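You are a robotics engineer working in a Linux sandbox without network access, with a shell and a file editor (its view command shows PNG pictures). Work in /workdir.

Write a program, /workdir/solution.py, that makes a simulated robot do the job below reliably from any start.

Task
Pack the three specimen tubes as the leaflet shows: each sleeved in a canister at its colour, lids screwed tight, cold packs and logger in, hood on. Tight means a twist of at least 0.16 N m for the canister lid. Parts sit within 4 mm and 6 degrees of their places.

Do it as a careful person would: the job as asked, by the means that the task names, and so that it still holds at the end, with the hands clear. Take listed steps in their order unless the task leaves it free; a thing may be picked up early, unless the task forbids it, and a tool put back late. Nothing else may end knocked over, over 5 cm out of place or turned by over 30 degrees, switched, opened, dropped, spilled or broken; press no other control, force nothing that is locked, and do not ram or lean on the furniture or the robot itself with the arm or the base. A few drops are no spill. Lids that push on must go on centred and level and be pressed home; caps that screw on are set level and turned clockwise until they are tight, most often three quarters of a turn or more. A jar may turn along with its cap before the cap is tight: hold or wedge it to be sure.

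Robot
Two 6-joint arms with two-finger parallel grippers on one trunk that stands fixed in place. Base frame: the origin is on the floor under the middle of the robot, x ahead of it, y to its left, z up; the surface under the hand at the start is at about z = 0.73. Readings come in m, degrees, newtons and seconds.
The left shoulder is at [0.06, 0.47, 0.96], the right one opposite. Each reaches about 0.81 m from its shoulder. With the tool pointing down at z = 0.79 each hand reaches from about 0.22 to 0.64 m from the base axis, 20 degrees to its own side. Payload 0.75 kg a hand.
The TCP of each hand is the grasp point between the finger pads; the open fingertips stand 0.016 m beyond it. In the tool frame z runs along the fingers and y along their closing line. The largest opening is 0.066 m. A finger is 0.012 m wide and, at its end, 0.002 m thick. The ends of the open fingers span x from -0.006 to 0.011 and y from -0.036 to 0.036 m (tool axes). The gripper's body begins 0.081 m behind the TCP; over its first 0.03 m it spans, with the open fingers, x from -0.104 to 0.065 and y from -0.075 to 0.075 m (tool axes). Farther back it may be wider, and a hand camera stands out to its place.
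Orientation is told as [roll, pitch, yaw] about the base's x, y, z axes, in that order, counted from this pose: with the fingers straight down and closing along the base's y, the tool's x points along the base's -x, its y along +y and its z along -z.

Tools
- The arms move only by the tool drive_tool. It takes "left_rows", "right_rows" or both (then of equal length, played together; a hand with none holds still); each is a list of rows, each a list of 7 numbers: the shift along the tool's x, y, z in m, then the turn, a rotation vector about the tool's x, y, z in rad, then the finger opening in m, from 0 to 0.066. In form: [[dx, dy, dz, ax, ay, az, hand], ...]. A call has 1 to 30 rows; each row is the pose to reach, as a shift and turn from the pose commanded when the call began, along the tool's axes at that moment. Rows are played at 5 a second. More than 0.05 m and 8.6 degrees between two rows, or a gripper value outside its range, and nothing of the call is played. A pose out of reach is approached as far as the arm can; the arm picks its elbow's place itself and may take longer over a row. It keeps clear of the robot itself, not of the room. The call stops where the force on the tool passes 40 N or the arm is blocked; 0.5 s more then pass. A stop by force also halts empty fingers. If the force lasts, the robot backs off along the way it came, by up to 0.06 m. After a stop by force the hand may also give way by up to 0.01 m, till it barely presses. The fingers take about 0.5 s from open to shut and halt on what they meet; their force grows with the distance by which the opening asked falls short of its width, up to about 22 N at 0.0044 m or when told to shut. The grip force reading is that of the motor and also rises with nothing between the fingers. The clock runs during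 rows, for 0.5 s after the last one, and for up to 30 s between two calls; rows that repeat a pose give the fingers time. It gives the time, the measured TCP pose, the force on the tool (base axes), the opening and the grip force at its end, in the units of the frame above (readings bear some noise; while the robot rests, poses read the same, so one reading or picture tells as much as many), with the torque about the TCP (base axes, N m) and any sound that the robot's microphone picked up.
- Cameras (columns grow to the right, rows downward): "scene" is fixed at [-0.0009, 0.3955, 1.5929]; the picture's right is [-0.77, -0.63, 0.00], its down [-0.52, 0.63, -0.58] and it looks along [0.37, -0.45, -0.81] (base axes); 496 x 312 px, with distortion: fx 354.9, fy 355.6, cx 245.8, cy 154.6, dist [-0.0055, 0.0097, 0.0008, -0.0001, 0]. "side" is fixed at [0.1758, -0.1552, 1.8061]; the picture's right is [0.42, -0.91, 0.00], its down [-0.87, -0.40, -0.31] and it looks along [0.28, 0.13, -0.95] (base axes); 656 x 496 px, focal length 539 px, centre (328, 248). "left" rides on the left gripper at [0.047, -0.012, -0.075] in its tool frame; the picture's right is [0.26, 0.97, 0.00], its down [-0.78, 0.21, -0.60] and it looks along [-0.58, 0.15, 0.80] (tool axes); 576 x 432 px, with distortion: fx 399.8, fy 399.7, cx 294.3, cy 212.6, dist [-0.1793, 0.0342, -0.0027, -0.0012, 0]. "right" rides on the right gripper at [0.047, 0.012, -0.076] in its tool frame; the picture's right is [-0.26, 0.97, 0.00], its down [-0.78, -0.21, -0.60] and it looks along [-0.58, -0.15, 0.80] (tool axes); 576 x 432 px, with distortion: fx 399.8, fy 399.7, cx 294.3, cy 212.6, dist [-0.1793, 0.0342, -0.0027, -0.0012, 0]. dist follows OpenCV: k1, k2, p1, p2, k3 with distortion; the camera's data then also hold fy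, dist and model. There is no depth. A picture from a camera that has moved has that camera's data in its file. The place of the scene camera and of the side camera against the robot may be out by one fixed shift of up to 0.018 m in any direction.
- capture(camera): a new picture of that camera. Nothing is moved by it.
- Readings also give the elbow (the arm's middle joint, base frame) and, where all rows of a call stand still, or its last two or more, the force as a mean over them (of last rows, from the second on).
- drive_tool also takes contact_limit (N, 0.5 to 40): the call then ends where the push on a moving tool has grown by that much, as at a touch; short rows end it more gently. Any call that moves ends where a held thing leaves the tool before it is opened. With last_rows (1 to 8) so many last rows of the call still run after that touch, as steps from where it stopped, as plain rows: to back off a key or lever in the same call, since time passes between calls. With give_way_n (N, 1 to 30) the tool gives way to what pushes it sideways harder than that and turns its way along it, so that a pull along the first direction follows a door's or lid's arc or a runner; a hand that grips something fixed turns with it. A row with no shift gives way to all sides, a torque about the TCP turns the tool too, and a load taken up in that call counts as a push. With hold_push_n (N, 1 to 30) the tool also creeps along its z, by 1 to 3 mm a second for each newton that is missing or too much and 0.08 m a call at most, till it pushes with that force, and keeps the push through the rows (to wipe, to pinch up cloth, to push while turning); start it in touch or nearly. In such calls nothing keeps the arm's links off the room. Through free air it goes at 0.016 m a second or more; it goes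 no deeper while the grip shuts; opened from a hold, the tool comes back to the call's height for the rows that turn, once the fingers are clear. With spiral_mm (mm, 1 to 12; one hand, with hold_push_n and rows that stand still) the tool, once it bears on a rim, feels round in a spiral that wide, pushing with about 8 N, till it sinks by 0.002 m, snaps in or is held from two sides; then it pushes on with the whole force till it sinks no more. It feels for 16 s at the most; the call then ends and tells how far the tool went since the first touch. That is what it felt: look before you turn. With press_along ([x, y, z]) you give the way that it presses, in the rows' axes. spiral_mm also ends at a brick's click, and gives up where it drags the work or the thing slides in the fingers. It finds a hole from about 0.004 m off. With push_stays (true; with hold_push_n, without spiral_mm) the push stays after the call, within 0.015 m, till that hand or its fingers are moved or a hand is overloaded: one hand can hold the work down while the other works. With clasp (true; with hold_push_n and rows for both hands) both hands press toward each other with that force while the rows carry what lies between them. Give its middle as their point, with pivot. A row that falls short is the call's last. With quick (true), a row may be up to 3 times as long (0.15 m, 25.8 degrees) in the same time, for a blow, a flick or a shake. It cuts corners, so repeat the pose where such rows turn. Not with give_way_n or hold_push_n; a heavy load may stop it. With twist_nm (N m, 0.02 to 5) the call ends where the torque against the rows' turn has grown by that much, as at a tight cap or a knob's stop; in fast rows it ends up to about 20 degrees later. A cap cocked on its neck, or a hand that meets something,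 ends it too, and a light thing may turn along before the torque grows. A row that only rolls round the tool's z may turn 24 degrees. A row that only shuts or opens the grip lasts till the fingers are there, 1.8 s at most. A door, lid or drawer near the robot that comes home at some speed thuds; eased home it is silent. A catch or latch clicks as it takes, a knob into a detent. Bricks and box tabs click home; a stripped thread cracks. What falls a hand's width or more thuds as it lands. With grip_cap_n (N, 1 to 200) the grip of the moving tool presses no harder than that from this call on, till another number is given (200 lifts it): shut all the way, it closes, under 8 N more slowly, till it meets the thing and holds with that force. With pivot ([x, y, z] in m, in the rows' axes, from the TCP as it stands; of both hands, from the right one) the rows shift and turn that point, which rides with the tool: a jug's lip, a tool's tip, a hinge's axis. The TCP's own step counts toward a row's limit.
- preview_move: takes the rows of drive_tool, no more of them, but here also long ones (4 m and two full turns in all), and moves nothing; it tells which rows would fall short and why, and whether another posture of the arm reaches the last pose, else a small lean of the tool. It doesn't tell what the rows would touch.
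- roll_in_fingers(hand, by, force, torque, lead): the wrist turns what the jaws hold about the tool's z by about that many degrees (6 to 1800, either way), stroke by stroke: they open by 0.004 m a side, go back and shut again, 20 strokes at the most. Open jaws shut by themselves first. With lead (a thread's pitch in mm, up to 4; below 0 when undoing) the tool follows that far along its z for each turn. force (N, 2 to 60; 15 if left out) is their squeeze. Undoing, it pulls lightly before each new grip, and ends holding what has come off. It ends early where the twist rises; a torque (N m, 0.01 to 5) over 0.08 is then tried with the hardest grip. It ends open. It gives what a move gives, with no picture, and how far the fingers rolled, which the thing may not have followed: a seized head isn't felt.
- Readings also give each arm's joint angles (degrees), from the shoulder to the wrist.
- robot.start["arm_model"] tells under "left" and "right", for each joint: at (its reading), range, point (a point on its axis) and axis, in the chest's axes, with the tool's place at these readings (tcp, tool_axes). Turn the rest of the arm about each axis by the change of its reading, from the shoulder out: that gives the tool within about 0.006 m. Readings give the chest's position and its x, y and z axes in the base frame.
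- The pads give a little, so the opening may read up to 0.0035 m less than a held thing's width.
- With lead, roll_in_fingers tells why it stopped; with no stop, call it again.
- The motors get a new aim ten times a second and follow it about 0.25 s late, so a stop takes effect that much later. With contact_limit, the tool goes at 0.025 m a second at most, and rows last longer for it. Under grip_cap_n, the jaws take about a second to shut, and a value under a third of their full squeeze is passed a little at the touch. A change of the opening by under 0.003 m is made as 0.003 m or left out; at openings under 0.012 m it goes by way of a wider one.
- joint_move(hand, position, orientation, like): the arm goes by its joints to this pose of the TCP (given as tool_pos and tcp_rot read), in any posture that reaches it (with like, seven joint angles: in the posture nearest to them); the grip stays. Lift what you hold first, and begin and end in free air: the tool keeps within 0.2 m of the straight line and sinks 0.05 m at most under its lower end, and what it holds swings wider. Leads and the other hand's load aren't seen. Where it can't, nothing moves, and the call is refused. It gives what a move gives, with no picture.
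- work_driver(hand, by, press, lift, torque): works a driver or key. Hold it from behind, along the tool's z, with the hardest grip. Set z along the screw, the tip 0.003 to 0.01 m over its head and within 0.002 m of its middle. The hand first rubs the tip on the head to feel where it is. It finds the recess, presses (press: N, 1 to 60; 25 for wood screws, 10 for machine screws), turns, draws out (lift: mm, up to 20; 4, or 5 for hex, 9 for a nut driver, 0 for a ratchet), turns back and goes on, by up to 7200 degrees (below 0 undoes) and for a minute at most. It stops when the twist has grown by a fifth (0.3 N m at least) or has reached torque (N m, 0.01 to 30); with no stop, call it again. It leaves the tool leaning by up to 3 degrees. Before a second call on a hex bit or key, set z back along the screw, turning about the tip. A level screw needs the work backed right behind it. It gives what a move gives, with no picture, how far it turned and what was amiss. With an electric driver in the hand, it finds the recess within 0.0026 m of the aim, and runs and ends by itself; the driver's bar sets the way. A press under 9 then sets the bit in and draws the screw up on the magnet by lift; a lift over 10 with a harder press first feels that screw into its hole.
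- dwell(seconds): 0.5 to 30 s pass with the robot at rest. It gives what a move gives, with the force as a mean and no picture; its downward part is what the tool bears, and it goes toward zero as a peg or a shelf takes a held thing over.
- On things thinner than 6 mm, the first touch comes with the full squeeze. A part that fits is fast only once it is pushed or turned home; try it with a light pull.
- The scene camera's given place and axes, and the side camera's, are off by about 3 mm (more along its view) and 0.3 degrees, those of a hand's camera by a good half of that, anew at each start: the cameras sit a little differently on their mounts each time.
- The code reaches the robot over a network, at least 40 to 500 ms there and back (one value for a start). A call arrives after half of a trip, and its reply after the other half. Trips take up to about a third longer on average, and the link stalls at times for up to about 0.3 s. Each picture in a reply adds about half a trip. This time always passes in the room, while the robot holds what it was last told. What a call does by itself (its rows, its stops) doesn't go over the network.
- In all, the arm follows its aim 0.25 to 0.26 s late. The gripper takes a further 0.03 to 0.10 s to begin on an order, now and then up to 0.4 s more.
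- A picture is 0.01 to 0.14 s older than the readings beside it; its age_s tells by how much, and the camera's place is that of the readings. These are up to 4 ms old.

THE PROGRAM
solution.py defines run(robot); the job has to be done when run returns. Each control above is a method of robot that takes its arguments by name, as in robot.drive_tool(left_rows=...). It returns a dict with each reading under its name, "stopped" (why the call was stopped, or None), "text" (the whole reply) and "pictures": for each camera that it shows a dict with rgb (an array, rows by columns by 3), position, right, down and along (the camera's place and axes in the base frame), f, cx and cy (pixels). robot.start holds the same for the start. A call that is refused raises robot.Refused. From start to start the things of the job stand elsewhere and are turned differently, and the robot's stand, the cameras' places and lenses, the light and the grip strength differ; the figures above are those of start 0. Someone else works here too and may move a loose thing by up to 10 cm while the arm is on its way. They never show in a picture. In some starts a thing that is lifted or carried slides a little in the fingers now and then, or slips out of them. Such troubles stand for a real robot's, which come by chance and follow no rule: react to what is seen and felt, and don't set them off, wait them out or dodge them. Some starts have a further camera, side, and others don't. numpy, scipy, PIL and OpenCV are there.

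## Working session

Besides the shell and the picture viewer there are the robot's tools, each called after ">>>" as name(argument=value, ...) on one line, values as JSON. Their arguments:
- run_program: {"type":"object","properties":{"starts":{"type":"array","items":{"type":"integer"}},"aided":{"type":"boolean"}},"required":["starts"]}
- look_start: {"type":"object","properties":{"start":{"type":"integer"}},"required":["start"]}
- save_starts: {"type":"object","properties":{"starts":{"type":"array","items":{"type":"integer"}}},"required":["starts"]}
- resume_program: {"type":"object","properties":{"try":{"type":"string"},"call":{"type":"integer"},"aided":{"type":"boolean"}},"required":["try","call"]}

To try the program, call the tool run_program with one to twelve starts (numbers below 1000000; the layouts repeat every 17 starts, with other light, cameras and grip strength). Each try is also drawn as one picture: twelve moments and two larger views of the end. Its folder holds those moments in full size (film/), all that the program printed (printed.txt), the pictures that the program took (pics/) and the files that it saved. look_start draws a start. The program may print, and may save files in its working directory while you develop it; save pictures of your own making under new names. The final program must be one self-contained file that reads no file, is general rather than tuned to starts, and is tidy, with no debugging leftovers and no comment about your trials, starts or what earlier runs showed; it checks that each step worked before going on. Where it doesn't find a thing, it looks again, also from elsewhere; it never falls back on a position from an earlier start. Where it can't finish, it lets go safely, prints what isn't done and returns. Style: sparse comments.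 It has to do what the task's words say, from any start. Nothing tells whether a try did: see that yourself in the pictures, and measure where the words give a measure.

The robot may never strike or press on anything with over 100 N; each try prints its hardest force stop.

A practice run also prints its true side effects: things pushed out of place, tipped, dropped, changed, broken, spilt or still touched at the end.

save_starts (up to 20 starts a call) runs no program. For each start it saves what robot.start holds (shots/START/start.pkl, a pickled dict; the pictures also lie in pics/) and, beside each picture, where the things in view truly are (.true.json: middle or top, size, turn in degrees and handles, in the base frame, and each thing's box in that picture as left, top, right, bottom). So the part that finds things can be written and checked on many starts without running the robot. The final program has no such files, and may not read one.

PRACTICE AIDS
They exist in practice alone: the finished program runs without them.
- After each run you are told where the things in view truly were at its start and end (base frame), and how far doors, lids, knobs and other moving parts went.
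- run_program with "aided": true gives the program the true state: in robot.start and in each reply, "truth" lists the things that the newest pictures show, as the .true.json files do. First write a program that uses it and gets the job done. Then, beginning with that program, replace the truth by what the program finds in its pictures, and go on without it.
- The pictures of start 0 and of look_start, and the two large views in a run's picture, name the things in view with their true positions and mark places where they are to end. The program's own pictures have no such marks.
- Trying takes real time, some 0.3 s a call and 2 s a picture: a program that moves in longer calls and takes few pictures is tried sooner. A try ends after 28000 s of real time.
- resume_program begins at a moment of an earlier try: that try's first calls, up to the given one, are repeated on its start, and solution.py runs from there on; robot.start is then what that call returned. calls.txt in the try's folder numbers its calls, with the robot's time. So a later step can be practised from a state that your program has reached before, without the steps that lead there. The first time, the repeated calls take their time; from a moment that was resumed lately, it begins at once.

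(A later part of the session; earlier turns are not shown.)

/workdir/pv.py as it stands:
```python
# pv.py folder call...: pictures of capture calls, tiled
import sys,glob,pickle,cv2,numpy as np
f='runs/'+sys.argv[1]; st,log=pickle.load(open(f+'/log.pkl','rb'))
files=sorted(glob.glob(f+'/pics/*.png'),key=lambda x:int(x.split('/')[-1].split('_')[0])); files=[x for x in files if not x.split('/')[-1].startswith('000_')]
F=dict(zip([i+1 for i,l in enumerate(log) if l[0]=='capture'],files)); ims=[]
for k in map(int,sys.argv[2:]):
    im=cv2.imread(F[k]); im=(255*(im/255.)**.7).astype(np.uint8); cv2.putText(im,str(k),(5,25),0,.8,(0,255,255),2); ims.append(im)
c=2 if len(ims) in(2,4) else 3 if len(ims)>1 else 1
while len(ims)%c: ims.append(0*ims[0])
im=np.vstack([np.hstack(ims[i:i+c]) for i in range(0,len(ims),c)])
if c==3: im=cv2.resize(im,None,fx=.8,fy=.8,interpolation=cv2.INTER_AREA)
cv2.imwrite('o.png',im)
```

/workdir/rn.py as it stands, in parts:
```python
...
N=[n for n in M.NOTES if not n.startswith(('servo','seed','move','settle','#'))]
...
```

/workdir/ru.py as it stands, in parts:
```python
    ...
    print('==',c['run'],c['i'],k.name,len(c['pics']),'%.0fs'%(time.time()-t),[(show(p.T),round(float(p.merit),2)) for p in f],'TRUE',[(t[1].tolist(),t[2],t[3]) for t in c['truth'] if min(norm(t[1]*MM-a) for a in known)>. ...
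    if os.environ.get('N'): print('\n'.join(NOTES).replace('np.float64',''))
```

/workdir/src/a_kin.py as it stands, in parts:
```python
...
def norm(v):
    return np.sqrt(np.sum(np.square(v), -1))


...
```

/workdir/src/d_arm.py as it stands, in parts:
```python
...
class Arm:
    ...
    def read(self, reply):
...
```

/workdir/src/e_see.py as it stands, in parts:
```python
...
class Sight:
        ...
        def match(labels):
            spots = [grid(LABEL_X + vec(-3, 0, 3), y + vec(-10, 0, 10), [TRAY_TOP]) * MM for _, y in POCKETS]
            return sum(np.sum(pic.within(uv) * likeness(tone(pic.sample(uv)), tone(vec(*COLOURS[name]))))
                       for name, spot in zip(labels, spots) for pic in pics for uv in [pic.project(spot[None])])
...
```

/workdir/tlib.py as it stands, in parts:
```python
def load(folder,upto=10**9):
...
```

View /workdir/o.png

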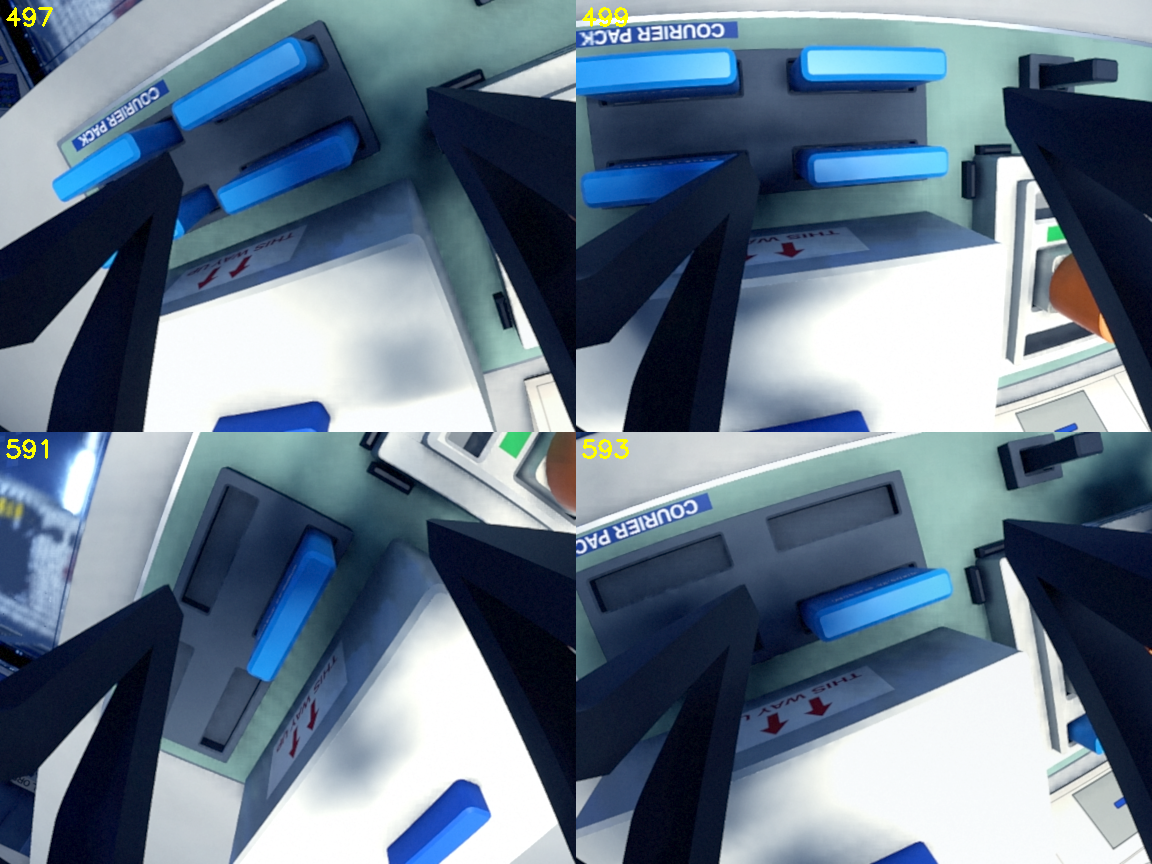

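```bash
cd /workdir && awk '/STEP cold/{f=1} f' runs/019_start54/notes.txt | grep -v "^servo\|^move\|^#.*drive_tool $\|^settle\|^seed\|flip\|^at grip\|tumbled \|^rummage\|^homes" | sed 's/np.float64//g; s/  */ /g' | cut -c1-200 | awk '{if ($0 ~ /^#[0-9]+ capture/) printf "%s ", $1; else print}' | head -150
```

```text
STEP cold packs in
plan cold pack 10.9 meet
#622 joint_move 
#625 pick cold pack right 0.67 162 [ 0.6 -0.8 1.3 -0.2 -0.1 0.2] (-95.6 -480.0 10.4 | yaw 23.6 tilt 89.7) tilt 14
#626 preview_move 
#627 preview_move 
straddle [5.0, 5.0]
grasp cold pack 65.3
#632 measure cold pack 1 0.35 326 [ 0.9 2.4 3.5 2.1 1. -0.6] (-94.0 -480.3 32.4 | yaw 23.1 tilt 92.1)
plan cold pack 10.1 held meet
#636 #637 measure cold pack 2 0.39 465 [-2.7 1.9 3.8 2. 5. 0.7] (-175.5 185.1 232.1 | yaw 84.0 tilt 70.7)
grasp cold pack 18.2
#641 drive_tool stopped in row 8 (left hand): the held thing left the tool; the commanded pose is now the measured one
SETBACK stopped in row 8 (left hand): the held thing left the tool; the commanded pose is now the measured one 
lose cold pack (-175.4 187.7 232.5 | yaw 83.8 tilt 70.2)
#644 joint_move 
#647 #649 below cold pack [(0.03)]
#651 #653 search ['cold pack'] [-0.28 -0.02 0.15 0.52]
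#655 #657 #659 #661 #663 #665 #667 search ['cold pack'] [-0.28 -0.56 0.15 0.02]
#669 #671 #673 #675 #677 #679 #681 search ['cold pack'] [-0.28 -0.02 0.15 0.52]
#683 #685 #687 #689 #691 #693 #695 search ['cold pack'] [-0.28 -0.56 0.15 0.02]
#697 #699 #701 #703 #705 #707 #710 search ['cold pack'] [-0.28 -0.02 0.15 0.52]
#712 #714 #716 #718 #720 #722 #724 search ['cold pack'] [-0.28 -0.56 0.15 0.02]
#726 #728 #730 #732 #734 #736 #738 plan cold pack 6.3 goal
#740 pick cold pack right 0.18 71 [ 0.6 4.5 0.5 -0.6 -0.3 1.4] (-96.4 -222.6 45.5 | yaw -88.5 tilt 0.7) tilt 28
lose cold pack (-97.1 -227.1 45.0 | yaw -89.9 tilt 0.0)
SETBACK the cold pack is no longer where it was 
#742 #744 below cold pack [(0.61), (0.61)]
plan cold pack 6.4 goal
#747 pick cold pack right 0.59 58 [ 0.6 0.1 0.1 -0.1 0. 0.2] (-96.5 -343.1 45.1 | yaw -89.9 tilt 0.1) tilt 28
grasp cold pack 17.3
#751 measure cold pack 1 0.41 73 [ 0.5 -1.4 0.3 -0.2 -0.3 -0. ] (-98.2 -343.8 72.1 | yaw -89.8 tilt 0.5)
plan cold pack 3.1 held goal
put cold pack right 2 (57.0 63.0 69.0 | yaw 90.0 tilt 0.0) rise 12 tilt 28
#756 #757 measure cold pack 2 0.42 145 [-0.2 1.6 0.6 -0.2 -0.3 -0.3] (56.6 65.1 105.8 | yaw 89.5 tilt 0.1)
 down to 22 miss [0.43 1.21 5.77] [ 4.5 3.3 -3.9] None
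 down to 12 miss [-0.96 -0.92 -3.5 ] [ 3.7 1.2 -0.7] None
#764 #765 left cold pack 0.67 59 [ 0.9 0.8 -0.7 0.1 0.8 0.6]
plan cold pack 3.2 goal
#767 pick cold pack right 0.51 104 [ 0.3 1. -0.5 0.4 0. -3. ] (-152.5 -226.1 44.5 | yaw -93.0 tilt 0.5) tilt 14
SETBACK the right hand is off its course 
plan cold pack 3.2 goal
#770 joint_move 
#772 pick cold pack right 0.54 77 [-0.5 -0.4 -0.2 -0.1 -0.2 -1.3] (-153.1 -226.5 44.3 | yaw -94.3 tilt 0.5) tilt 0
SETBACK the right hand is off its course 
plan cold pack 3.4 goal
#775 joint_move 
#777 pick cold pack right 0.63 84 [-0.3 -0.1 -0.1 -0. -0.1 -0.4] (-153.4 -226.6 44.3 | yaw -94.6 tilt 0.5) tilt 0
SETBACK the right hand is off its course 
plan cold pack 3.5 goal
#780 joint_move 
#782 pick cold pack right 0.51 79 [-0.5 0.7 0.1 0.1 0.1 0.8] (-153.9 -225.8 44.4 | yaw -93.9 tilt 0.5) tilt 14
SETBACK the right hand is off its course 
plan cold pack 3.5 goal
#785 joint_move 
#787 pick cold pack right 0.55 80 [-0.6 -0. 0.1 -0.2 -0.1 0.8] (-154.5 -225.9 44.5 | yaw -93.1 tilt 0.4) tilt 0
#788 drive_tool stopped in row 10 (right hand): the force on the tool passed its limit at 40 N (the readings are from after the stop); the commanded pose is now the measured one
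SETBACK stopped in row 10 (right hand): the force on the tool passed its limit at 40 N (the readings are from after the stop); the commanded pose is now the measured one 
lose cold pack (-154.5 -225.9 44.5 | yaw -93.1 tilt 0.4)
lose cold pack (-96.4 -226.9 45.4 | yaw -90.0 tilt 0.6)
#790 joint_move 
#792 #794 below cold pack [(0.56), (0.56)]
#796 #798 below cold pack [(0.22), (0.22)]
#800 #802 #804 #806 found cold pack (-106.3 -261.7 49.9 | yaw -90.3 tilt 53.3) 0.54
search ['cold pack'] [-0.28 -0.02 0.15 0.52]
#808 #810 #812 #814 #816 #818 #820 search ['cold pack'] [-0.28 -0.56 0.15 0.02]
#822 #824 #826 #828 #830 #832 #834 search ['cold pack'] [-0.28 -0.02 0.15 0.52]
#837 #839 #841 #843 #845 #847 #849 search ['cold pack'] [-0.28 -0.56 0.15 0.02]
#851 #853 #855 #857 #859 #861 #863 search ['cold pack'] [-0.28 -0.02 0.15 0.52]
#865 #867 #869 #871 #873 #875 #877 search ['cold pack'] [-0.28 -0.56 0.15 0.02]
#879 #881 #883 #885 #887 #889 #891 found cold pack (-79.6 -226.8 41.8 | yaw 90.0 tilt 135.9) 0.45
#893 #895  reconsider [('(-106.2 -261.6 48.8 | yaw -90.0 tilt 55.7)', (0.53))]
inspect cold pack ('(-106.2 -261.6 48.8 | yaw -90.0 tilt 55.7)', (0.53))
#896 #898  reconsider [('(-79.6 -226.5 41.7 | yaw 90.0 tilt 135.0)', (0.53))]
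inspect cold pack ('(-79.6 -226.5 41.7 | yaw 90.0 tilt 135.0)', (0.53))
plan cold pack 3.6 goal
#900 pick cold pack right 0.74 49 [ 0.5 -0.5 -0.1 -0. 0.1 0.2] (-153.2 -227.1 45.2 | yaw -90.4 tilt 0.3) tilt 7
grasp cold pack 17.3
#904 measure cold pack 1 0.53 60 [-2.2 -0.6 -1.1 -1.2 -0. -0.6] (-155.2 -226.9 71.2 | yaw -90.8 tilt 1.2)
plan cold pack 4.3 held goal
put cold pack right 2 (-57.0 63.0 81.0 | yaw 90.0 tilt 0.0) rise 24 tilt 8
#910 #911 measure cold pack 2 0.53 196 [-1.3 -0.4 1.6 -1.7 0.4 0.8] (-57.8 64.0 109.6 | yaw 90.6 tilt 1.5)
 down to 24 miss [-1.06 0.91 -0.57] [-1.3 -2.6 -2.1] None
#918 #919 left cold pack 0.66 130 [ 0.2 -0.3 0.4 0.2 -0. -0.1]
SETBACK no cold pack can be brought 
#922 #924  reconsider [('(-106.0 -261.7 49.1 | yaw -90.5 tilt 55.2)', (0.53))]
inspect cold pack ('(-106.0 -261.7 49.1 | yaw -90.5 tilt 55.2)', (0.53))
#925 #927  reconsider [('(-79.6 -226.8 41.7 | yaw 89.6 tilt 134.2)', (0.52))]
inspect cold pack ('(-79.6 -226.8 41.7 | yaw 89.6 tilt 134.2)', (0.52))
stand up right (-106.0 -261.7 49.1 | yaw -90.5 tilt 55.2) (-82.2 -259.4 91.4 | yaw -119.6 tilt 170.0) 10
lose cold pack (-106.0 -261.7 49.1 | yaw -90.5 tilt 55.2)
SETBACK no cold pack can be brought 
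#932 #934 below cold pack [(0.45), (0.47), (0.46)]
SETBACK no room to push the cold pack 
stand up right (-79.6 -226.8 41.7 | yaw 89.6 tilt 134.2) (-64.8 -220.2 85.1 | yaw -93.4 tilt 150.0) 30
lose cold pack (-79.6 -226.8 41.7 | yaw 89.6 tilt 134.2)
SETBACK no cold pack can be brought 
#939 #941 below cold pack [(0.47), (0.49)]
SETBACK no room to push the cold pack 
SETBACK no room to push the cold pack 
SETBACK no room to push the cold pack 
SETBACK no room to push the cold pack 
```

```bash
cd /workdir && cat tr.py; python tr.py runs/019_start54 "cold" 620 800 | cut -c1-250 | head -70; python pv.py 019_start54 632 636 637 647 740 767
```

```text
# tr.py folder word [from to]: changes of the true poses over a run
import pickle,sys,numpy as np,dev
st,log=pickle.load(open(sys.argv[1]+'/log.pkl','rb')); o=dev.off(int(sys.argv[1].split('start')[1])%17)+[.455,-.07,.73]; last=None
a,b=map(int,sys.argv[3:5]) if len(sys.argv)>3 else (0,9999)
seen=[]
for i,l in enumerate(log):
    if isinstance(l[2],str) or not a<=i+1<=b: continue
    cur=[(tuple(np.round((t['centre']-o)*1000).astype(int).tolist()),t['yaw'],t['tilt']) for t in l[2].get('truth',[]) if sys.argv[2] in t['name']]
    new=[c for c in cur if not any(np.abs(np.subtract(c[0],s[0])).max()<2 and abs(c[2]-s[2])<3 for s in seen)]
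    if new: print(i+1,l[0][:7],new); seen+=new
620 drive_t [((-97, -479, 9), -157.0, 90), ((-153, -227, 45), -90.0, 0), ((-97, -343, 45), -90.0, 0), ((-97, -227, 45), -90.0, 0)]
628 drive_t [((-93, -483, 13), -156.0, 97)]
629 drive_t [((-95, -480, 16), -157.0, 103)]
631 drive_t [((-95, -480, 34), -157.0, 103)]
633 drive_t [((11, -152, 188), -124.0, 89)]
634 drive_t [((-178, 183, 232), -96.0, 78)]
637 capture [((-178, 183, 234), -96.0, 78)]
641 drive_t [((-205, 163, 278), -108.0, 81)]
643 drive_t [((-205, 163, 320), -108.0, 81)]
645 drive_t [((-243, -309, 342), -179.0, 103)]
668 drive_t [((-216, -476, 295), 163.0, 108)]
670 drive_t [((-205, -262, 298), -148.0, 108)]
672 drive_t [((-119, -87, 296), -147.0, 108)]
674 drive_t [((11, -474, 298), 160.0, 108)]
676 drive_t [((81, -268, 236), 159.0, 107)]
678 drive_t [((-261, -58, 297), -113.0, 108)]
680 drive_t [((24, -105, 265), 172.0, 103)]
696 drive_t [((-240, -462, 293), -172.0, 107)]
698 drive_t [((-240, -223, 293), -148.0, 107)]
700 drive_t [((-284, -54, 281), -153.0, 105)]
702 drive_t [((-10, -359, 287), -178.0, 115)]
704 drive_t [((-201, -341, 293), -159.0, 107)]
706 drive_t [((32, -204, 278), -160.0, 109)]
708 drive_t [((-319, -559, 285), 170.0, 120)]
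725 drive_t [((-170, -526, 291), 171.0, 92)]
727 drive_t [((-177, -262, 294), -127.0, 109)]
729 drive_t [((-81, -141, 287), -124.0, 120)]
731 drive_t [((35, -525, 291), -71.0, 107)]
733 drive_t [((-202, -108, 286), -59.0, 114)]
735 drive_t [((40, -584, 261), -120.0, 103)]
737 drive_t [((-80, -580, 282), -79.0, 115)]
739 drive_t [((-99, -270, 127), -88.0, 108)]
741 drive_t [((-135, -264, 57), -94.0, 0)]
750 drive_t [((-99, -343, 72), -90.0, 0)]
752 drive_t [((-16, -183, 199), -22.0, 24)]
753 drive_t [((43, 55, 167), 90.0, 0)]
754 drive_t [((55, 64, 106), 90.0, 0)]
758 drive_t [((55, 62, 97), 90.0, 1)]
760 drive_t [((56, 61, 73), 90.0, 1)]
761 drive_t [((57, 63, 73), 90.0, 0)]
762 drive_t [((57, 63, 57), 90.0, 0)]
768 drive_t [((-120, -265, 56), -93.0, 27), ((-93, -227, 45), -90.0, 7)]
773 drive_t [((-119, -264, 55), -92.0, 30), ((-91, -227, 46), -90.0, 11)]
783 drive_t [((-118, -263, 55), -91.0, 34)]
784 drive_t [((-136, -262, 57), -91.0, 0), ((-90, -227, 45), -90.0, 14)]
788 drive_t [((-120, -262, 56), -90.0, 28)]
789 drive_t [((-107, -262, 48), -90.0, 55), ((-80, -227, 42), -90.0, 44)]
```

View /workdir/o.png

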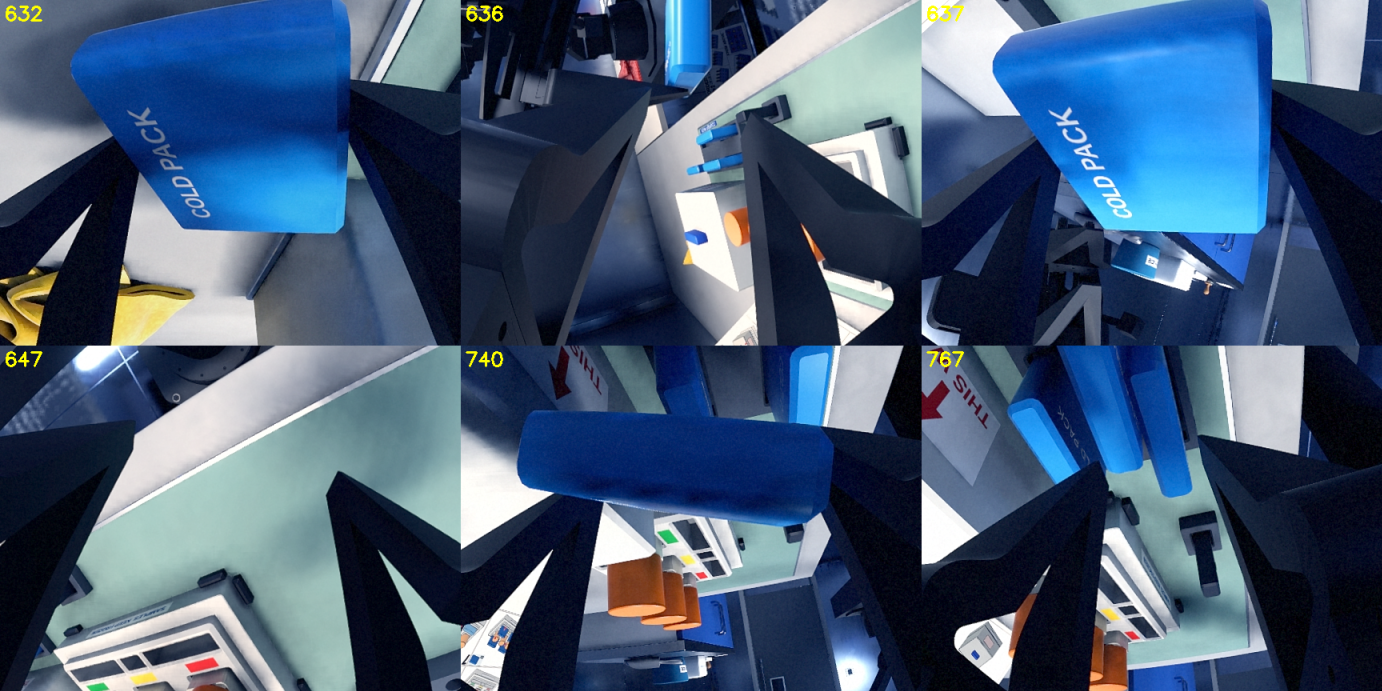

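```bash
cd /workdir && cat > n2.sh <<'EOF'
#!/bin/bash
awk "/STEP $2/{f=1} f" runs/$1/notes.txt | grep -v "^servo\|^move\|^#.*drive_tool $\|^settle\|^seed\|flip\|^at grip\|tumbled \|^rummage\|^homes\|joint_move\|preview_move" | sed 's/np.float64//g; s/  */ /g' | cut -c1-200 | awk '{if ($0 ~ /^#[0-9]+ capture/) {if (!c) printf "%s ", $1; c=1} else {c=0; print}}'
EOF
chmod +x n2.sh; ./n2.sh 019_start60 cold | grep -v "search \[" | head -90; python tr.py runs/019_start60 "cold" 490 720 | cut -c1-200 | head -50
```

```text
STEP cold packs in
shove [10.51 -2.68 -0. ] right 0.066 (-271.5 -324.4 25.2 | yaw 150.0 tilt 160.0) [18.3 -4.7 0. 0. 0. 0. ]
lose cold pack (-241.5 -362.7 9.1 | yaw -104.3 tilt 89.9)
#472 below cold pack []
#476 found cold pack (-241.5 -362.7 8.9 | yaw -103.7 tilt 89.9) 0.51
shove [10.45 -2.56 -0. ] right 0.066 (-271.6 -325.0 25.1 | yaw 150.0 tilt 160.0) [18.2 -4.5 0. 0. 0. 0. ]
lose cold pack (-241.5 -362.7 8.9 | yaw -103.7 tilt 89.9)
#484 below cold pack []
#488 found cold pack (-240.9 -363.4 8.9 | yaw -102.6 tilt 89.9) 0.51
plan cold pack 6.1 meet
#495 pick cold pack right 0.7 201 [-0.2 -1. 1.3 0.5 -0.1 0.3] (-241.2 -364.4 10.2 | yaw -102.3 tilt 89.8) tilt 14
straddle [2.3]
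grasp cold pack 65.3
#502 measure cold pack 1 0.55 297 [-0.4 -0.2 -0.1 -1.4 0.7 -0.2] (-249.8 -363.1 29.7 | yaw -102.5 tilt 89.0)
plan cold pack 5.6 held meet
#509 measure cold pack 2 0.46 424 [-0.5 -0.7 -0.1 0.4 -0.8 -0.4] (-121.1 19.6 232.8 | yaw -160.8 tilt 35.7)
grasp cold pack 17.3
 gave 43 [ 2.9 0.9 -0.6]
#515 measure cold pack 2 0.51 284 [ 0.2 -0.7 -0.2 -0.1 -0.3 -0.2] (-120.1 17.4 238.2 | yaw -161.0 tilt 36.7)
plan cold pack 1.7 held goal
put cold pack left 2 (57.0 63.0 61.0 | yaw 90.0 tilt 0.0) rise 4 tilt 55
#522 measure cold pack 2 0.73 136 [ 0.1 -4.1 -0.4 -2.3 -0. 0.6] (57.2 59.2 105.0 | yaw 90.8 tilt 2.2)
#525 measure cold pack 2 0.72 141 [ 0. 0.1 0.1 -0.1 -0.1 -0.3] (56.3 63.7 103.6 | yaw 89.6 tilt 0.2)
 down to 22 miss [-1.07 -0.62 0.07] [ 3.5 -1.8 -2. ] None
 down to 4 miss [-0.6 0.19 0.48] [ 1. -0.5 -1.3] None
#533 left cold pack 0.73 86 [ 0.3 0.4 0.1 0.7 -0.7 -0.8]
plan cold pack 3.5 goal
#536 pick cold pack right 0.6 84 [ 0.9 2.6 -0.6 -1.8 -0.2 0.1] (-96.2 -340.4 44.4 | yaw -89.8 tilt 1.8) tilt 14
grasp cold pack 17.3
#540 measure cold pack 1 0.27 74 [-0.2 -4. -2.1 -2.8 -0. 0.8] (-99.2 -344.1 69.6 | yaw -88.8 tilt 4.5)
plan cold pack 1.4 held goal
put cold pack right 2 (-57.0 63.0 61.0 | yaw -90.0 tilt 0.0) rise 4 tilt 14
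#545 measure cold pack 2 0.55 186 [-0.4 -4.2 1. 1. -0.9 0.2] (-59.2 60.1 106.4 | yaw -89.6 tilt 1.4)
#548 measure cold pack 2 0.55 184 [ 0.2 -0.6 0. -0.3 -0.2 -0.3] (-57.3 63.4 106.6 | yaw -90.1 tilt 0.2)
 down to 22 miss [-0.69 1.65 1.11] [ 0.3 -0.5 -1.3] None
 down to 4 miss [-1.23 0.77 0.94] [ 1.3 1.2 -1.1] None
#557 left cold pack 0.64 159 [ 0. 0.5 0.3 0.4 -0.6 0.2]
plan cold pack 4.5 goal
#560 pick cold pack right 0.44 115 [ 0.5 0.6 -0.3 -0.2 -0.2 -1.4] (-96.8 -226.5 44.7 | yaw -91.7 tilt 0.3) tilt 7
grasp cold pack 17.3
#563 drive_tool stopped in row 7 (right hand): the held thing left the tool; the commanded pose is now the measured one
SETBACK stopped in row 7 (right hand): the held thing left the tool; the commanded pose is now the measured one 
lose cold pack (-97.0 -225.9 75.8 | yaw -91.5 tilt 0.8)
#568 below cold pack [(0.43), (0.63), (0.39)]
plan cold pack 4.5 goal
#573 pick cold pack right 0.72 58 [ 0.6 0. 0.2 0.1 -0. 0.5] (-152.1 -227.3 45.2 | yaw -89.7 tilt 0.1) tilt 21
grasp cold pack 17.3
#577 measure cold pack 1 0.74 40 [ 0.1 -0.8 -0.1 -0.1 -0. -0.1] (-153.4 -226.4 73.1 | yaw -90.0 tilt 0.4)
plan cold pack 3.4 held goal
put cold pack right 2 (57.0 -63.0 73.0 | yaw 90.0 tilt 0.0) rise 16 tilt 21
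#583 measure cold pack 2 0.7 121 [ 0.3 -0.8 0.2 0.1 -0.6 -0.1] (56.8 -65.8 105.3 | yaw 89.9 tilt 0.6)
 down to 22 miss [-1.24 1.13 -0.21] [-3.6 -0.6 -1.8] None
 down to 16 miss [-2.12 -0.06 -2.28] [ 4.6 2.1 -1. ] None
#590 left cold pack 0.65 86 [ 0.5 -0.6 -0.8 0.1 0.5 0.1]
plan cold pack 3.3 goal
#595 pick cold pack right 0.74 58 [ 0.1 0.5 0.1 -0.1 0. 0.2] (-97.7 -234.0 51.4 | yaw -92.6 tilt 9.7) tilt 3
grasp cold pack 17.3
#599 measure cold pack 1 0.68 68 [ 1.3 4.5 4.2 5.2 -0.1 -1.1] (-97.1 -229.8 83.3 | yaw -93.9 tilt 4.5)
plan cold pack 2.5 held goal
#600 drive_tool stopped in row 6 (right hand): the held thing left the tool; the commanded pose is now the measured one
SETBACK stopped in row 6 (right hand): the held thing left the tool; the commanded pose is now the measured one 
lose cold pack (-97.5 -229.5 151.1 | yaw -94.0 tilt 4.4)
#605 below cold pack [(0.1), (0.15)]
#609 found cold pack (-79.4 -260.5 49.4 | yaw 89.4 tilt 130.6) 0.44
#617  reconsider [('(-79.4 -260.8 49.5 | yaw 90.0 tilt 130.7)', (0.54))]
inspect cold pack ('(-79.4 -260.8 49.5 | yaw 90.0 tilt 130.7)', (0.54))
plan cold pack 13.1 meet
#622 pick cold pack right 0.74 146 [-0.4 -1.1 0.7 0.4 0.1 0.6] (-79.7 -262.0 50.2 | yaw 90.7 tilt 130.7) tilt 44
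straddle [9.1, 19.8]
grasp cold pack 0.0
lose cold pack (-79.7 -262.0 50.2 | yaw 90.7 tilt 130.7)
SETBACK missed the cold pack 
#632 below cold pack [(0.1), (0.12)]
#799 SETBACK no cold pack is to be seen 
#884 SETBACK no cold pack is to be seen 
#970 SETBACK no cold pack is to be seen 
#1056 SETBACK no cold pack is to be seen 
#1141 SETBACK no cold pack is to be seen 
#1227 SETBACK no cold pack is to be seen 
490 capture [((-240, -363, 9), 78.0, 90), ((-153, -227, 45), -90.0, 0), ((-97, -343, 45), -90.0, 0), ((-97, -227, 45), -90.0, 0)]
498 drive_t [((-246, -362, 9), 78.0, 90)]
501 drive_t [((-250, -363, 28), 78.0, 90)]
504 drive_t [((-248, -362, 29), 78.0, 90)]
506 drive_t [((-123, 19, 232), 19.0, 36)]
511 drive_t [((-121, 20, 233), 19.0, 36)]
514 drive_t [((-121, 18, 238), 19.0, 37)]
517 drive_t [((-108, 46, 419), 27.0, 50)]
518 drive_t [((-30, 57, 280), -130.0, 57)]
519 drive_t [((43, 72, 238), -90.0, 3)]
520 drive_t [((57, 60, 104), -89.0, 3)]
524 drive_t [((56, 64, 104), -90.0, 0)]
527 drive_t [((56, 63, 101), -90.0, 1)]
528 drive_t [((56, 63, 97), -90.0, 0)]
529 drive_t [((57, 64, 79), -90.0, 0)]
530 drive_t [((56, 63, 60), -90.0, 0)]
531 drive_t [((57, 63, 57), -90.0, 0)]
539 drive_t [((-99, -343, 72), -90.0, 1)]
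541 drive_t [((-60, 62, 155), -90.0, 2)]
542 drive_t [((-60, 61, 105), -90.0, 2)]
547 drive_t [((-58, 64, 106), -90.0, 1)]
550 drive_t [((-58, 65, 101), -90.0, 1)]
551 drive_t [((-59, 64, 97), -90.0, 1)]
553 drive_t [((-58, 63, 78), -90.0, 1)]
554 drive_t [((-57, 64, 61), -90.0, 1)]
555 drive_t [((-58, 64, 57), -90.0, 0)]
562 drive_t [((-99, -227, 45), -91.0, 3)]
563 drive_t [((-98, -234, 51), -93.0, 10)]
576 drive_t [((-154, -226, 73), -90.0, 1)]
578 drive_t [((-45, -115, 182), 169.0, 18)]
579 drive_t [((56, -64, 108), 90.0, 1)]
580 drive_t [((56, -65, 105), 90.0, 1)]
585 drive_t [((55, -62, 98), 90.0, 1)]
586 drive_t [((56, -64, 79), 90.0, 1)]
587 drive_t [((57, -63, 76), 90.0, 1)]
588 drive_t [((57, -62, 57), 90.0, 0)]
598 drive_t [((-98, -233, 79), -93.0, 10)]
600 drive_t [((-80, -260, 49), -90.0, 49)]
626 drive_t [((-77, -261, 47), -90.0, 56)]
627 drive_t [((-55, -265, 26), -91.0, 108)]
```

```bash
cd /workdir && python pv.py 019_start60 560 595 605 617 622 632
```

```text
(no output)
```

View /workdir/o.png

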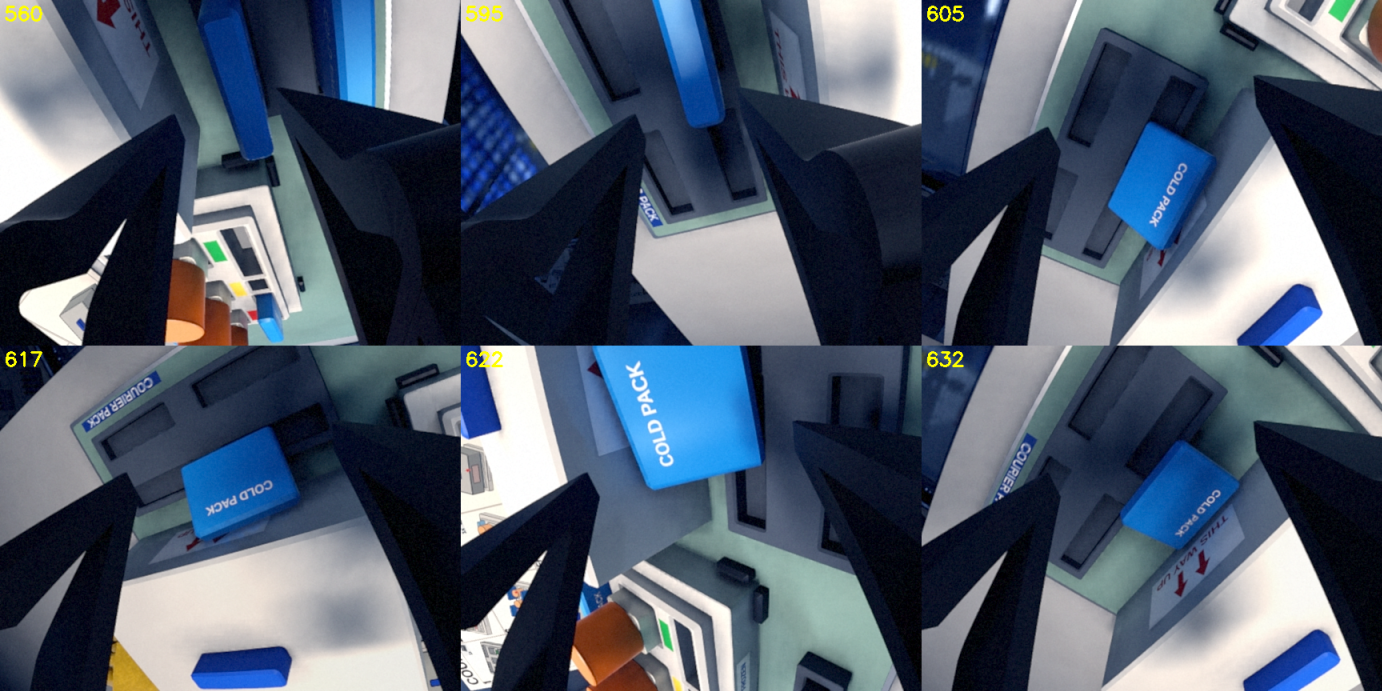

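```bash
cd /workdir && cat x10.py; echo -----; cat x9.py | head -50; echo ----; cat rg.py rn.py; python tr.py runs/019_start54 "cold" 926 945 | cut -c1-220; cat > wg.py <<'EOF'
import glob,pickle,re,numpy as np,dev,sys
for f in sorted(glob.glob('runs/01[2-9]_*')+glob.glob('runs/02*')):
    try: N=open(f+'/notes.txt').read().split('\n')
    except: continue
    if not any(n.startswith('straddle') for n in N): continue
    st,log=pickle.load(open(f+'/log.pkl','rb'))
    call=0
    for i,n in enumerate(N):
        m=re.match(r'#(\d+)',n)
        if m: call=int(m.group(1))
        if n.startswith('grasp cold pack') and float(n.split()[-1])>50:
            out=[]
            for c in (call-1,call,call+1):
                r=log[c-1][2]; hand='right' if 'right_rows' in log[c-1][1] else 'left'
                ps=[t for t in r.get('truth',[]) if 'cold' in t['name']]
                if not ps: continue
                t=min(ps,key=lambda t:np.linalg.norm(np.array(t['centre'])-r[hand+'_tool_pos']))
                out.append((t['tilt'],round(t['centre'][2]*1000-730),round(r[hand+'_width']*1000,1),round(r[hand+'_grip_force'],1)))
            nxt=[x for x in N[i+1:i+60] if x.startswith(('  gave','SETBACK','measure'))][:3]
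            print(f[5:],call,out,[x[:26] if not x.startswith('measure') else x[18:24] for x in nxt])
EOF
python wg.py
```

```text
_pick = Handler.pick
DROPPED = []
def pick(self, part, way):
    _pick(self, part, way)
    if not DROPPED:
        DROPPED.append(part)
        arm = way.arm
        rng = np.random.default_rng(int(abs(arm.q).sum() * 1e6))
        T = self.planner.raised(arm, arm.q, rng.uniform(0.01, 0.04))
        if T is not None: arm.glide(shifted(T, rng.uniform(0.002, 0.006) * EX * (1 if rng.random() < 0.8 else -1.5)))
        note('INJECT', part.kind.name, show(part.T))
        arm.set_fingers(min(arm.width + 0.008, FULL_OPEN)); arm.set_fingers(arm.opening)
        T = self.planner.raised(arm, arm.q, 0.03)
        if T is not None: arm.glide(T)
        arm.lose_track()
        raise Setback('injected: the held thing left the tool')
Handler.pick = pick
def steps(self):
    yield 'finding the parts'
    labels, tray = self.persist(self.survey, tries=3), self.sight.tray
    def attempt(*a, **k):
        DROPPED.clear()
        try: return self.bring(*a, tries=5, **k)
        except Setback as e:
            note('FAILED', a[0].name, e); print('FAILED', a[0].name, e)
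            for arm in self.arms:
                try: self.persist(self.withdraw, arm, tries=2)
                except Setback as e: print('stuck', e); raise
    yield 'canisters in the pockets'
    for place in sorted(SLOTS, key=lambda p: (-p[1], -p[0])):
        attempt(PACK, Goal(seat(place, PACK, TRAY_FLOOR, ACROSS), 0.035, 0.024, tray, lean=True), lambda part: abs(part.T[2, 2]) > 0.95)
    attempt(LOGGER, Goal(seat(LOGGER_SLOT, LOGGER, TRAY_FLOOR, ACROSS), 0.035, 0.02, tray))
Packer.steps = steps
-----
_pick = Handler.pick
DROPPED = []
def pick(self, part, way):
    _pick(self, part, way)
    name = part.kind.name.split()[-1]
    if name not in DROPPED:
        DROPPED.append(name)
        arm = way.arm
        rng = np.random.default_rng(int(abs(arm.q).sum() * 1e6))
        h = rng.uniform(0.0, 0.03 if part.kind is HOOD else 0.06)
        T = self.planner.raised(arm, arm.q, h + 0.001)
        if T is not None: arm.glide(T)
        note('INJECT', part.kind.name, show(part.T))
        arm.set_fingers(min(arm.width + 0.008, FULL_OPEN)); arm.set_fingers(arm.opening)
        T = self.planner.raised(arm, arm.q, 0.03)
        if T is not None: arm.glide(T)
        arm.lose_track()
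        raise Setback('injected: the held thing left the tool')
Handler.pick = pick
def steps(self):
    yield 'finding the parts'
    labels, tray = self.persist(self.survey, tries=3), self.sight.tray
    def attempt(*a, **k):
        try: return self.bring(*a, tries=5, **k)
        except Setback as e:
            note('FAILED', a[0].name, e); print('FAILED', a[0].name, e)
            for arm in self.arms:
                try: self.persist(self.withdraw, arm, tries=2)
                except Setback as e: print('stuck', e); raise
    yield 'canisters in the pockets'
    attempt(PACK, Goal(seat((-57, -63), PACK, TRAY_FLOOR, ACROSS), 0.035, 0.024, tray, lean=True), lambda part: abs(part.at[1]))
    DROPPED.clear()
    attempt(PACK, Goal(seat((57, -63), PACK, TRAY_FLOOR, ACROSS), 0.035, 0.024, tray, lean=True), lambda part: abs(part.at[1]))
    attempt(LOGGER, Goal(seat(LOGGER_SLOT, LOGGER, TRAY_FLOOR, ACROSS), 0.035, 0.02, tray))
Packer.steps = steps
----
# rg.py folder stop: replay; on each look keep a snapshot (sight, pic) and rate the loose parts
import sys,types
folder=sys.argv[1]; M=types.ModuleType('M'); sys.modules['M']=M; exec(open(folder+'/solution.py').read(),M.__dict__); import copy,pickle,cv2,numpy as np,dev
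r=M.Replay(folder); r.stop=int(sys.argv[2]); OUT=[]; old=M.Sight.look; o=dev.off(int(folder.split('start')[1])%17)+[.455,-.07,.73]
def hook(self,arm):
    pic=old(self,arm); tr=r.log[r.i-1][2].get('truth',[])
    if self.parts:
        OUT.append(dict(i=r.i,parts=[(p.kind.name,p.T,p.placed,bool(p.holder)) for p in self.parts],truth=[(t['name'],np.array(t['centre'])-o) for t in tr],file=r.files[r.i-1],
          pic=dict(f=pic.f,c=pic.c,dist=pic.dist,T=pic.T,h=pic.h,w=pic.w,mask=None,sure=pic.sure),screens=[([(s.__dict__) for s in b.shape.solids],b.T) for b in pic.screens],tray=[s.top for s in self.tray.shape.solids[3:]]))
    return pic
M.Sight.look=hook
R=M.Rec(r)
try: M.run_final(R)
except BaseException as e: print('ended',repr(e))
pickle.dump(OUT,open(folder+'/looks.pkl','wb')); print(len(OUT))
# rn.py folder [tail]: replay a run's replies through the present sources
import sys,types,build,traceback
M=types.ModuleType('M'); sys.modules['M']=M; exec(build.source(),M.__dict__)
r=M.Replay(sys.argv[1])
try: M.run_final(M.Rec(r))
except M.Done as e: print('ended',e)
except BaseException: traceback.print_exc()
N=[n for n in M.NOTES if not n.startswith(('servo','seed','move','settle','#'))]
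print('\n'.join(n[:200] for n in N[-int(sys.argv[2]):])); print([n for n in N if n.startswith(('gone','SETB','lose'))])
926 drive_t [((-107, -262, 48), -90.0, 56), ((-58, 62, 57), 90.0, 0), ((57, 63, 57), 90.0, 0), ((-80, -227, 42), -90.0, 45)]
929 drive_t [((-108, -262, 46), -90.0, 61), ((-79, -227, 40), -90.0, 52)]
936 drive_t [((-79, -227, 39), -90.0, 55)]
012_start1 73 [(90, 9, 66.0, 0.0), (90, 9, 65.1, 31.3), (90, 30, 65.1, 31.4)] ['1 0.68', '2 0.49', '  gave 30 [ 1.1  1.7 -2. ]']
012_start14 49 [(91, 13, 66.0, 0.3), (91, 13, 65.3, 28.6), (91, 36, 65.3, 28.8)] ['1 0.65', '2 0.65', '  gave 50 [2.6 4.4 0.4]']
012_start15 138 [(92, 12, 66.0, 0.4), (92, 12, 65.3, 30.7), (92, 36, 65.3, 30.9)] ['1 0.65', '2 0.61', '  gave 47 [1.1 3.4 0.6]']
012_start5 91 [(90, 9, 65.9, 0.6), (90, 9, 65.1, 31.1), (90, 29, 65.1, 30.8)] ['1 0.54', '2 0.57', '  gave 48 [-0.6  6.  -1.6]']
012_start5 144 [(90, 9, 65.9, 0.4), (90, 9, 65.1, 29.9), (90, 29, 65.1, 30.9)] ['1 0.66', '2 0.59', '  gave 49 [-3.3 -4.  -1.8]']
012_start8 82 [(90, 9, 66.1, 0.1), (90, 9, 65.3, 30.1), (90, 28, 65.3, 30.4)] ['1 0.54', '2 0.56', '  gave 45 [-1.  -1.9 -0.8]']
012_start9 74 [(90, 9, 65.9, 0.1), (90, 9, 65.1, 26.0), (90, 29, 65.1, 25.8)] ['1 0.58', '2 0.51', '  gave 47 [5.3 3.8 1.9]']
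013_start23 508 [(90, 9, 65.9, 0.2), (90, 9, 65.4, 25.8), (90, 31, 65.4, 25.5)] ['1 0.56', '2 0.59', '  gave 45 [-3.8 -4.4 -3. ]']
013_start25 519 [(90, 9, 66.0, 0.1), (90, 9, 65.3, 32.3), (90, 28, 65.3, 32.0)] ['1 0.51', '2 0.6 ', '  gave 38 [ 2.  -0.9 -2.1]']
013_start29 462 [(90, 9, 66.0, 1.5), (90, 9, 65.3, 30.5), (90, 32, 65.3, 30.7)] ['1 0.57', '2 0.6 ', '  gave 5 [ 2.5 -4.6  0. ]']
013_start31 539 [(66, 24, 66.0, 0.0), (66, 24, 64.8, 28.3), (66, 47, 64.8, 28.6)] ['1 0.15', '2 0.19', 'SETBACK missed the cold pa']
013_start31 627 [(90, 17, 66.0, 0.1), (90, 17, 65.1, 29.4), (90, 39, 65.1, 29.5)] ['1 0.56', '2 0.53', '  gave 50 [-0.3  0.7 -0.9]']
013_start32 644 [(92, 12, 66.1, 0.6), (92, 12, 65.5, 31.0), (92, 38, 65.5, 30.9)] ['1 0.58', '2 0.58', '  gave 50 [1.8 6.8 0.2]']
016_start7 139 [(90, 9, 66.0, 0.1), (90, 9, 65.2, 33.0), (90, 29, 65.2, 33.0)] ['1 0.63', '2 0.47', '  gave 42 [ 3.3  1.3 -1.6]']
017_start13 73 [(115, 21, 66.0, 0.4), (115, 21, 65.6, 26.3), (114, 40, 65.6, 26.1)] ['1 0.63', '2 0.65', '  gave 31 [ 0.7  1.1 -1.8]']
017_start13 149 [(116, 21, 66.0, 1.2), (116, 21, 65.6, 26.4), (115, 40, 65.6, 26.4)] ['1 0.63', '2 0.67', '  gave -1 [10.1 25.4 -9.4]']
017_start16 191 [(90, 33, 66.0, 0.0), (90, 33, 65.3, 22.3), (90, 53, 65.3, 22.8)] ['1 0.52', 'SETBACK injected: the held', '2 0.61']
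017_start17 170 [(90, 33, 66.1, 0.0), (90, 33, 65.2, 31.5), (90, 52, 65.2, 31.6)] ['1 0.58', 'SETBACK injected: the held', '1 0.5 ']
017_start17 190 [(90, 33, 66.1, 0.4), (90, 33, 65.2, 31.8), (90, 53, 65.2, 31.5)] ['1 0.5 ', '2 0.62', '  gave 47 [ 1.3  0.8 -0.3]']
017_start33 171 [(120, 24, 66.0, 0.0), (120, 24, 65.3, 20.0), (120, 43, 65.3, 20.2)] ['1 0.59', 'SETBACK injected: the held', '2 0.69']
018_start35 606 [(90, 9, 65.9, 0.2), (90, 9, 65.3, 30.9), (90, 29, 65.3, 30.6)] ['1 0.61', '2 0.47', '  gave 50 [ 1.3  0.3 -1.1]']
018_start36 527 [(90, 9, 66.0, 0.0), (90, 9, 65.3, 26.0), (90, 30, 65.3, 25.4)] ['1 0.55', '2 0.54', '  gave 49 [ 0.3  1.1 -0.5]']
018_start37 525 [(90, 9, 65.9, 0.3), (90, 9, 65.5, 22.3), (90, 29, 65.5, 21.8)] ['1 0.54', '2 0.61', '  gave 46 [-0.4 -1.3 -0.9]']
018_start39 499 [(90, 9, 65.9, 0.3), (90, 9, 65.4, 19.7), (90, 29, 65.4, 20.0)] ['1 0.58', '2 0.53', '  gave 46 [-0.1 -1.2 -0.6]']
018_start39 548 [(90, 9, 65.9, 1.0), (90, 9, 65.4, 19.8), (90, 29, 65.4, 20.4)] ['1 0.62', '2 0.49', '  gave 45 [4.9 4.7 1.2]']
018_start40 621 [(90, 9, 66.0, 1.1), (90, 9, 65.3, 30.9), (90, 29, 65.3, 30.8)] ['1 0.57', '2 0.51', '  gave 50 [-0.3  0.4 -1.9]']
018_start42 490 [(90, 9, 65.9, 1.4), (90, 9, 65.2, 32.6), (90, 28, 65.2, 32.2)] ['1 0.62', '2 0.56', '  gave 45 [2.1 0.5 0.2]']
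018_start43 536 [(90, 9, 65.9, 0.4), (90, 9, 65.3, 21.2), (90, 29, 65.3, 21.6)] ['1 0.58', '2 0.48', '  gave 46 [-0.5 -0.9 -1.2]']
018_start46 470 [(101, 15, 66.0, 0.2), (102, 15, 65.0, 29.9), (102, 38, 64.9, 29.7)] ['1 0.34', '2 0.42', '  gave 0 [ 8.4 -7.3 -2.4]']
018_start48 492 [(90, 9, 65.9, 0.0), (90, 9, 65.3, 26.8), (90, 27, 65.3, 26.3)] ['1 0.53', '2 0.59', '  gave 42 [5.8 8.9 3.4]']
018_start49 597 [(90, 9, 65.9, 0.0), (90, 9, 65.1, 31.2), (90, 29, 65.1, 31.6)] ['1 0.59', '2 0.56', '  gave 47 [ 1.3  3.8 -0.7]']
019_start35 525 [(90, 9, 65.9, 0.1), (90, 9, 65.3, 31.1), (90, 29, 65.3, 32.1)] ['1 0.64', '2 0.64', '  gave 50 [2.9 3.6 0.8]']
019_start37 545 [(90, 9, 65.9, 1.3), (90, 9, 65.5, 21.8), (90, 27, 65.5, 21.5)] ['1 0.56', '2 0.6 ', '  gave 45 [-0.8 -1.8 -1.9]']
019_start52 522 [(90, 9, 65.9, 0.1), (90, 9, 65.5, 19.0), (90, 29, 65.5, 19.3)] ['1 0.66', '2 0.46', '  gave 46 [2.3 3.4 3.2]']
019_start54 630 [(103, 16, 65.9, 1.2), (103, 16, 65.3, 25.0), (103, 34, 65.3, 25.4)] ['1 0.35', '2 0.39', 'SETBACK stopped in row 8 (']
019_start56 541 [(90, 9, 66.0, 1.4), (90, 9, 65.3, 23.2), (90, 30, 65.3, 23.8)] ['1 0.62', '2 0.54', '  gave 50 [5.8 5.8 0.8]']
019_start56 581 [(90, 9, 66.0, 0.1), (90, 9, 65.3, 23.9), (90, 28, 65.3, 23.5)] ['1 0.53', '2 0.59', '  gave 50 [-1.7 -0.9 -1.6]']
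019_start60 500 [(90, 9, 66.0, 0.4), (90, 9, 65.3, 30.3), (90, 28, 65.3, 30.5)] ['1 0.55', '2 0.46', '  gave 43 [ 2.9  0.9 -0.6]']
019_start63 474 [(90, 9, 66.1, 0.6), (90, 9, 65.4, 28.5), (90, 33, 65.4, 28.7)] ['1 0.53', '2 0.61', '  gave 46 [-0.4  1.1 -1.1]']
```

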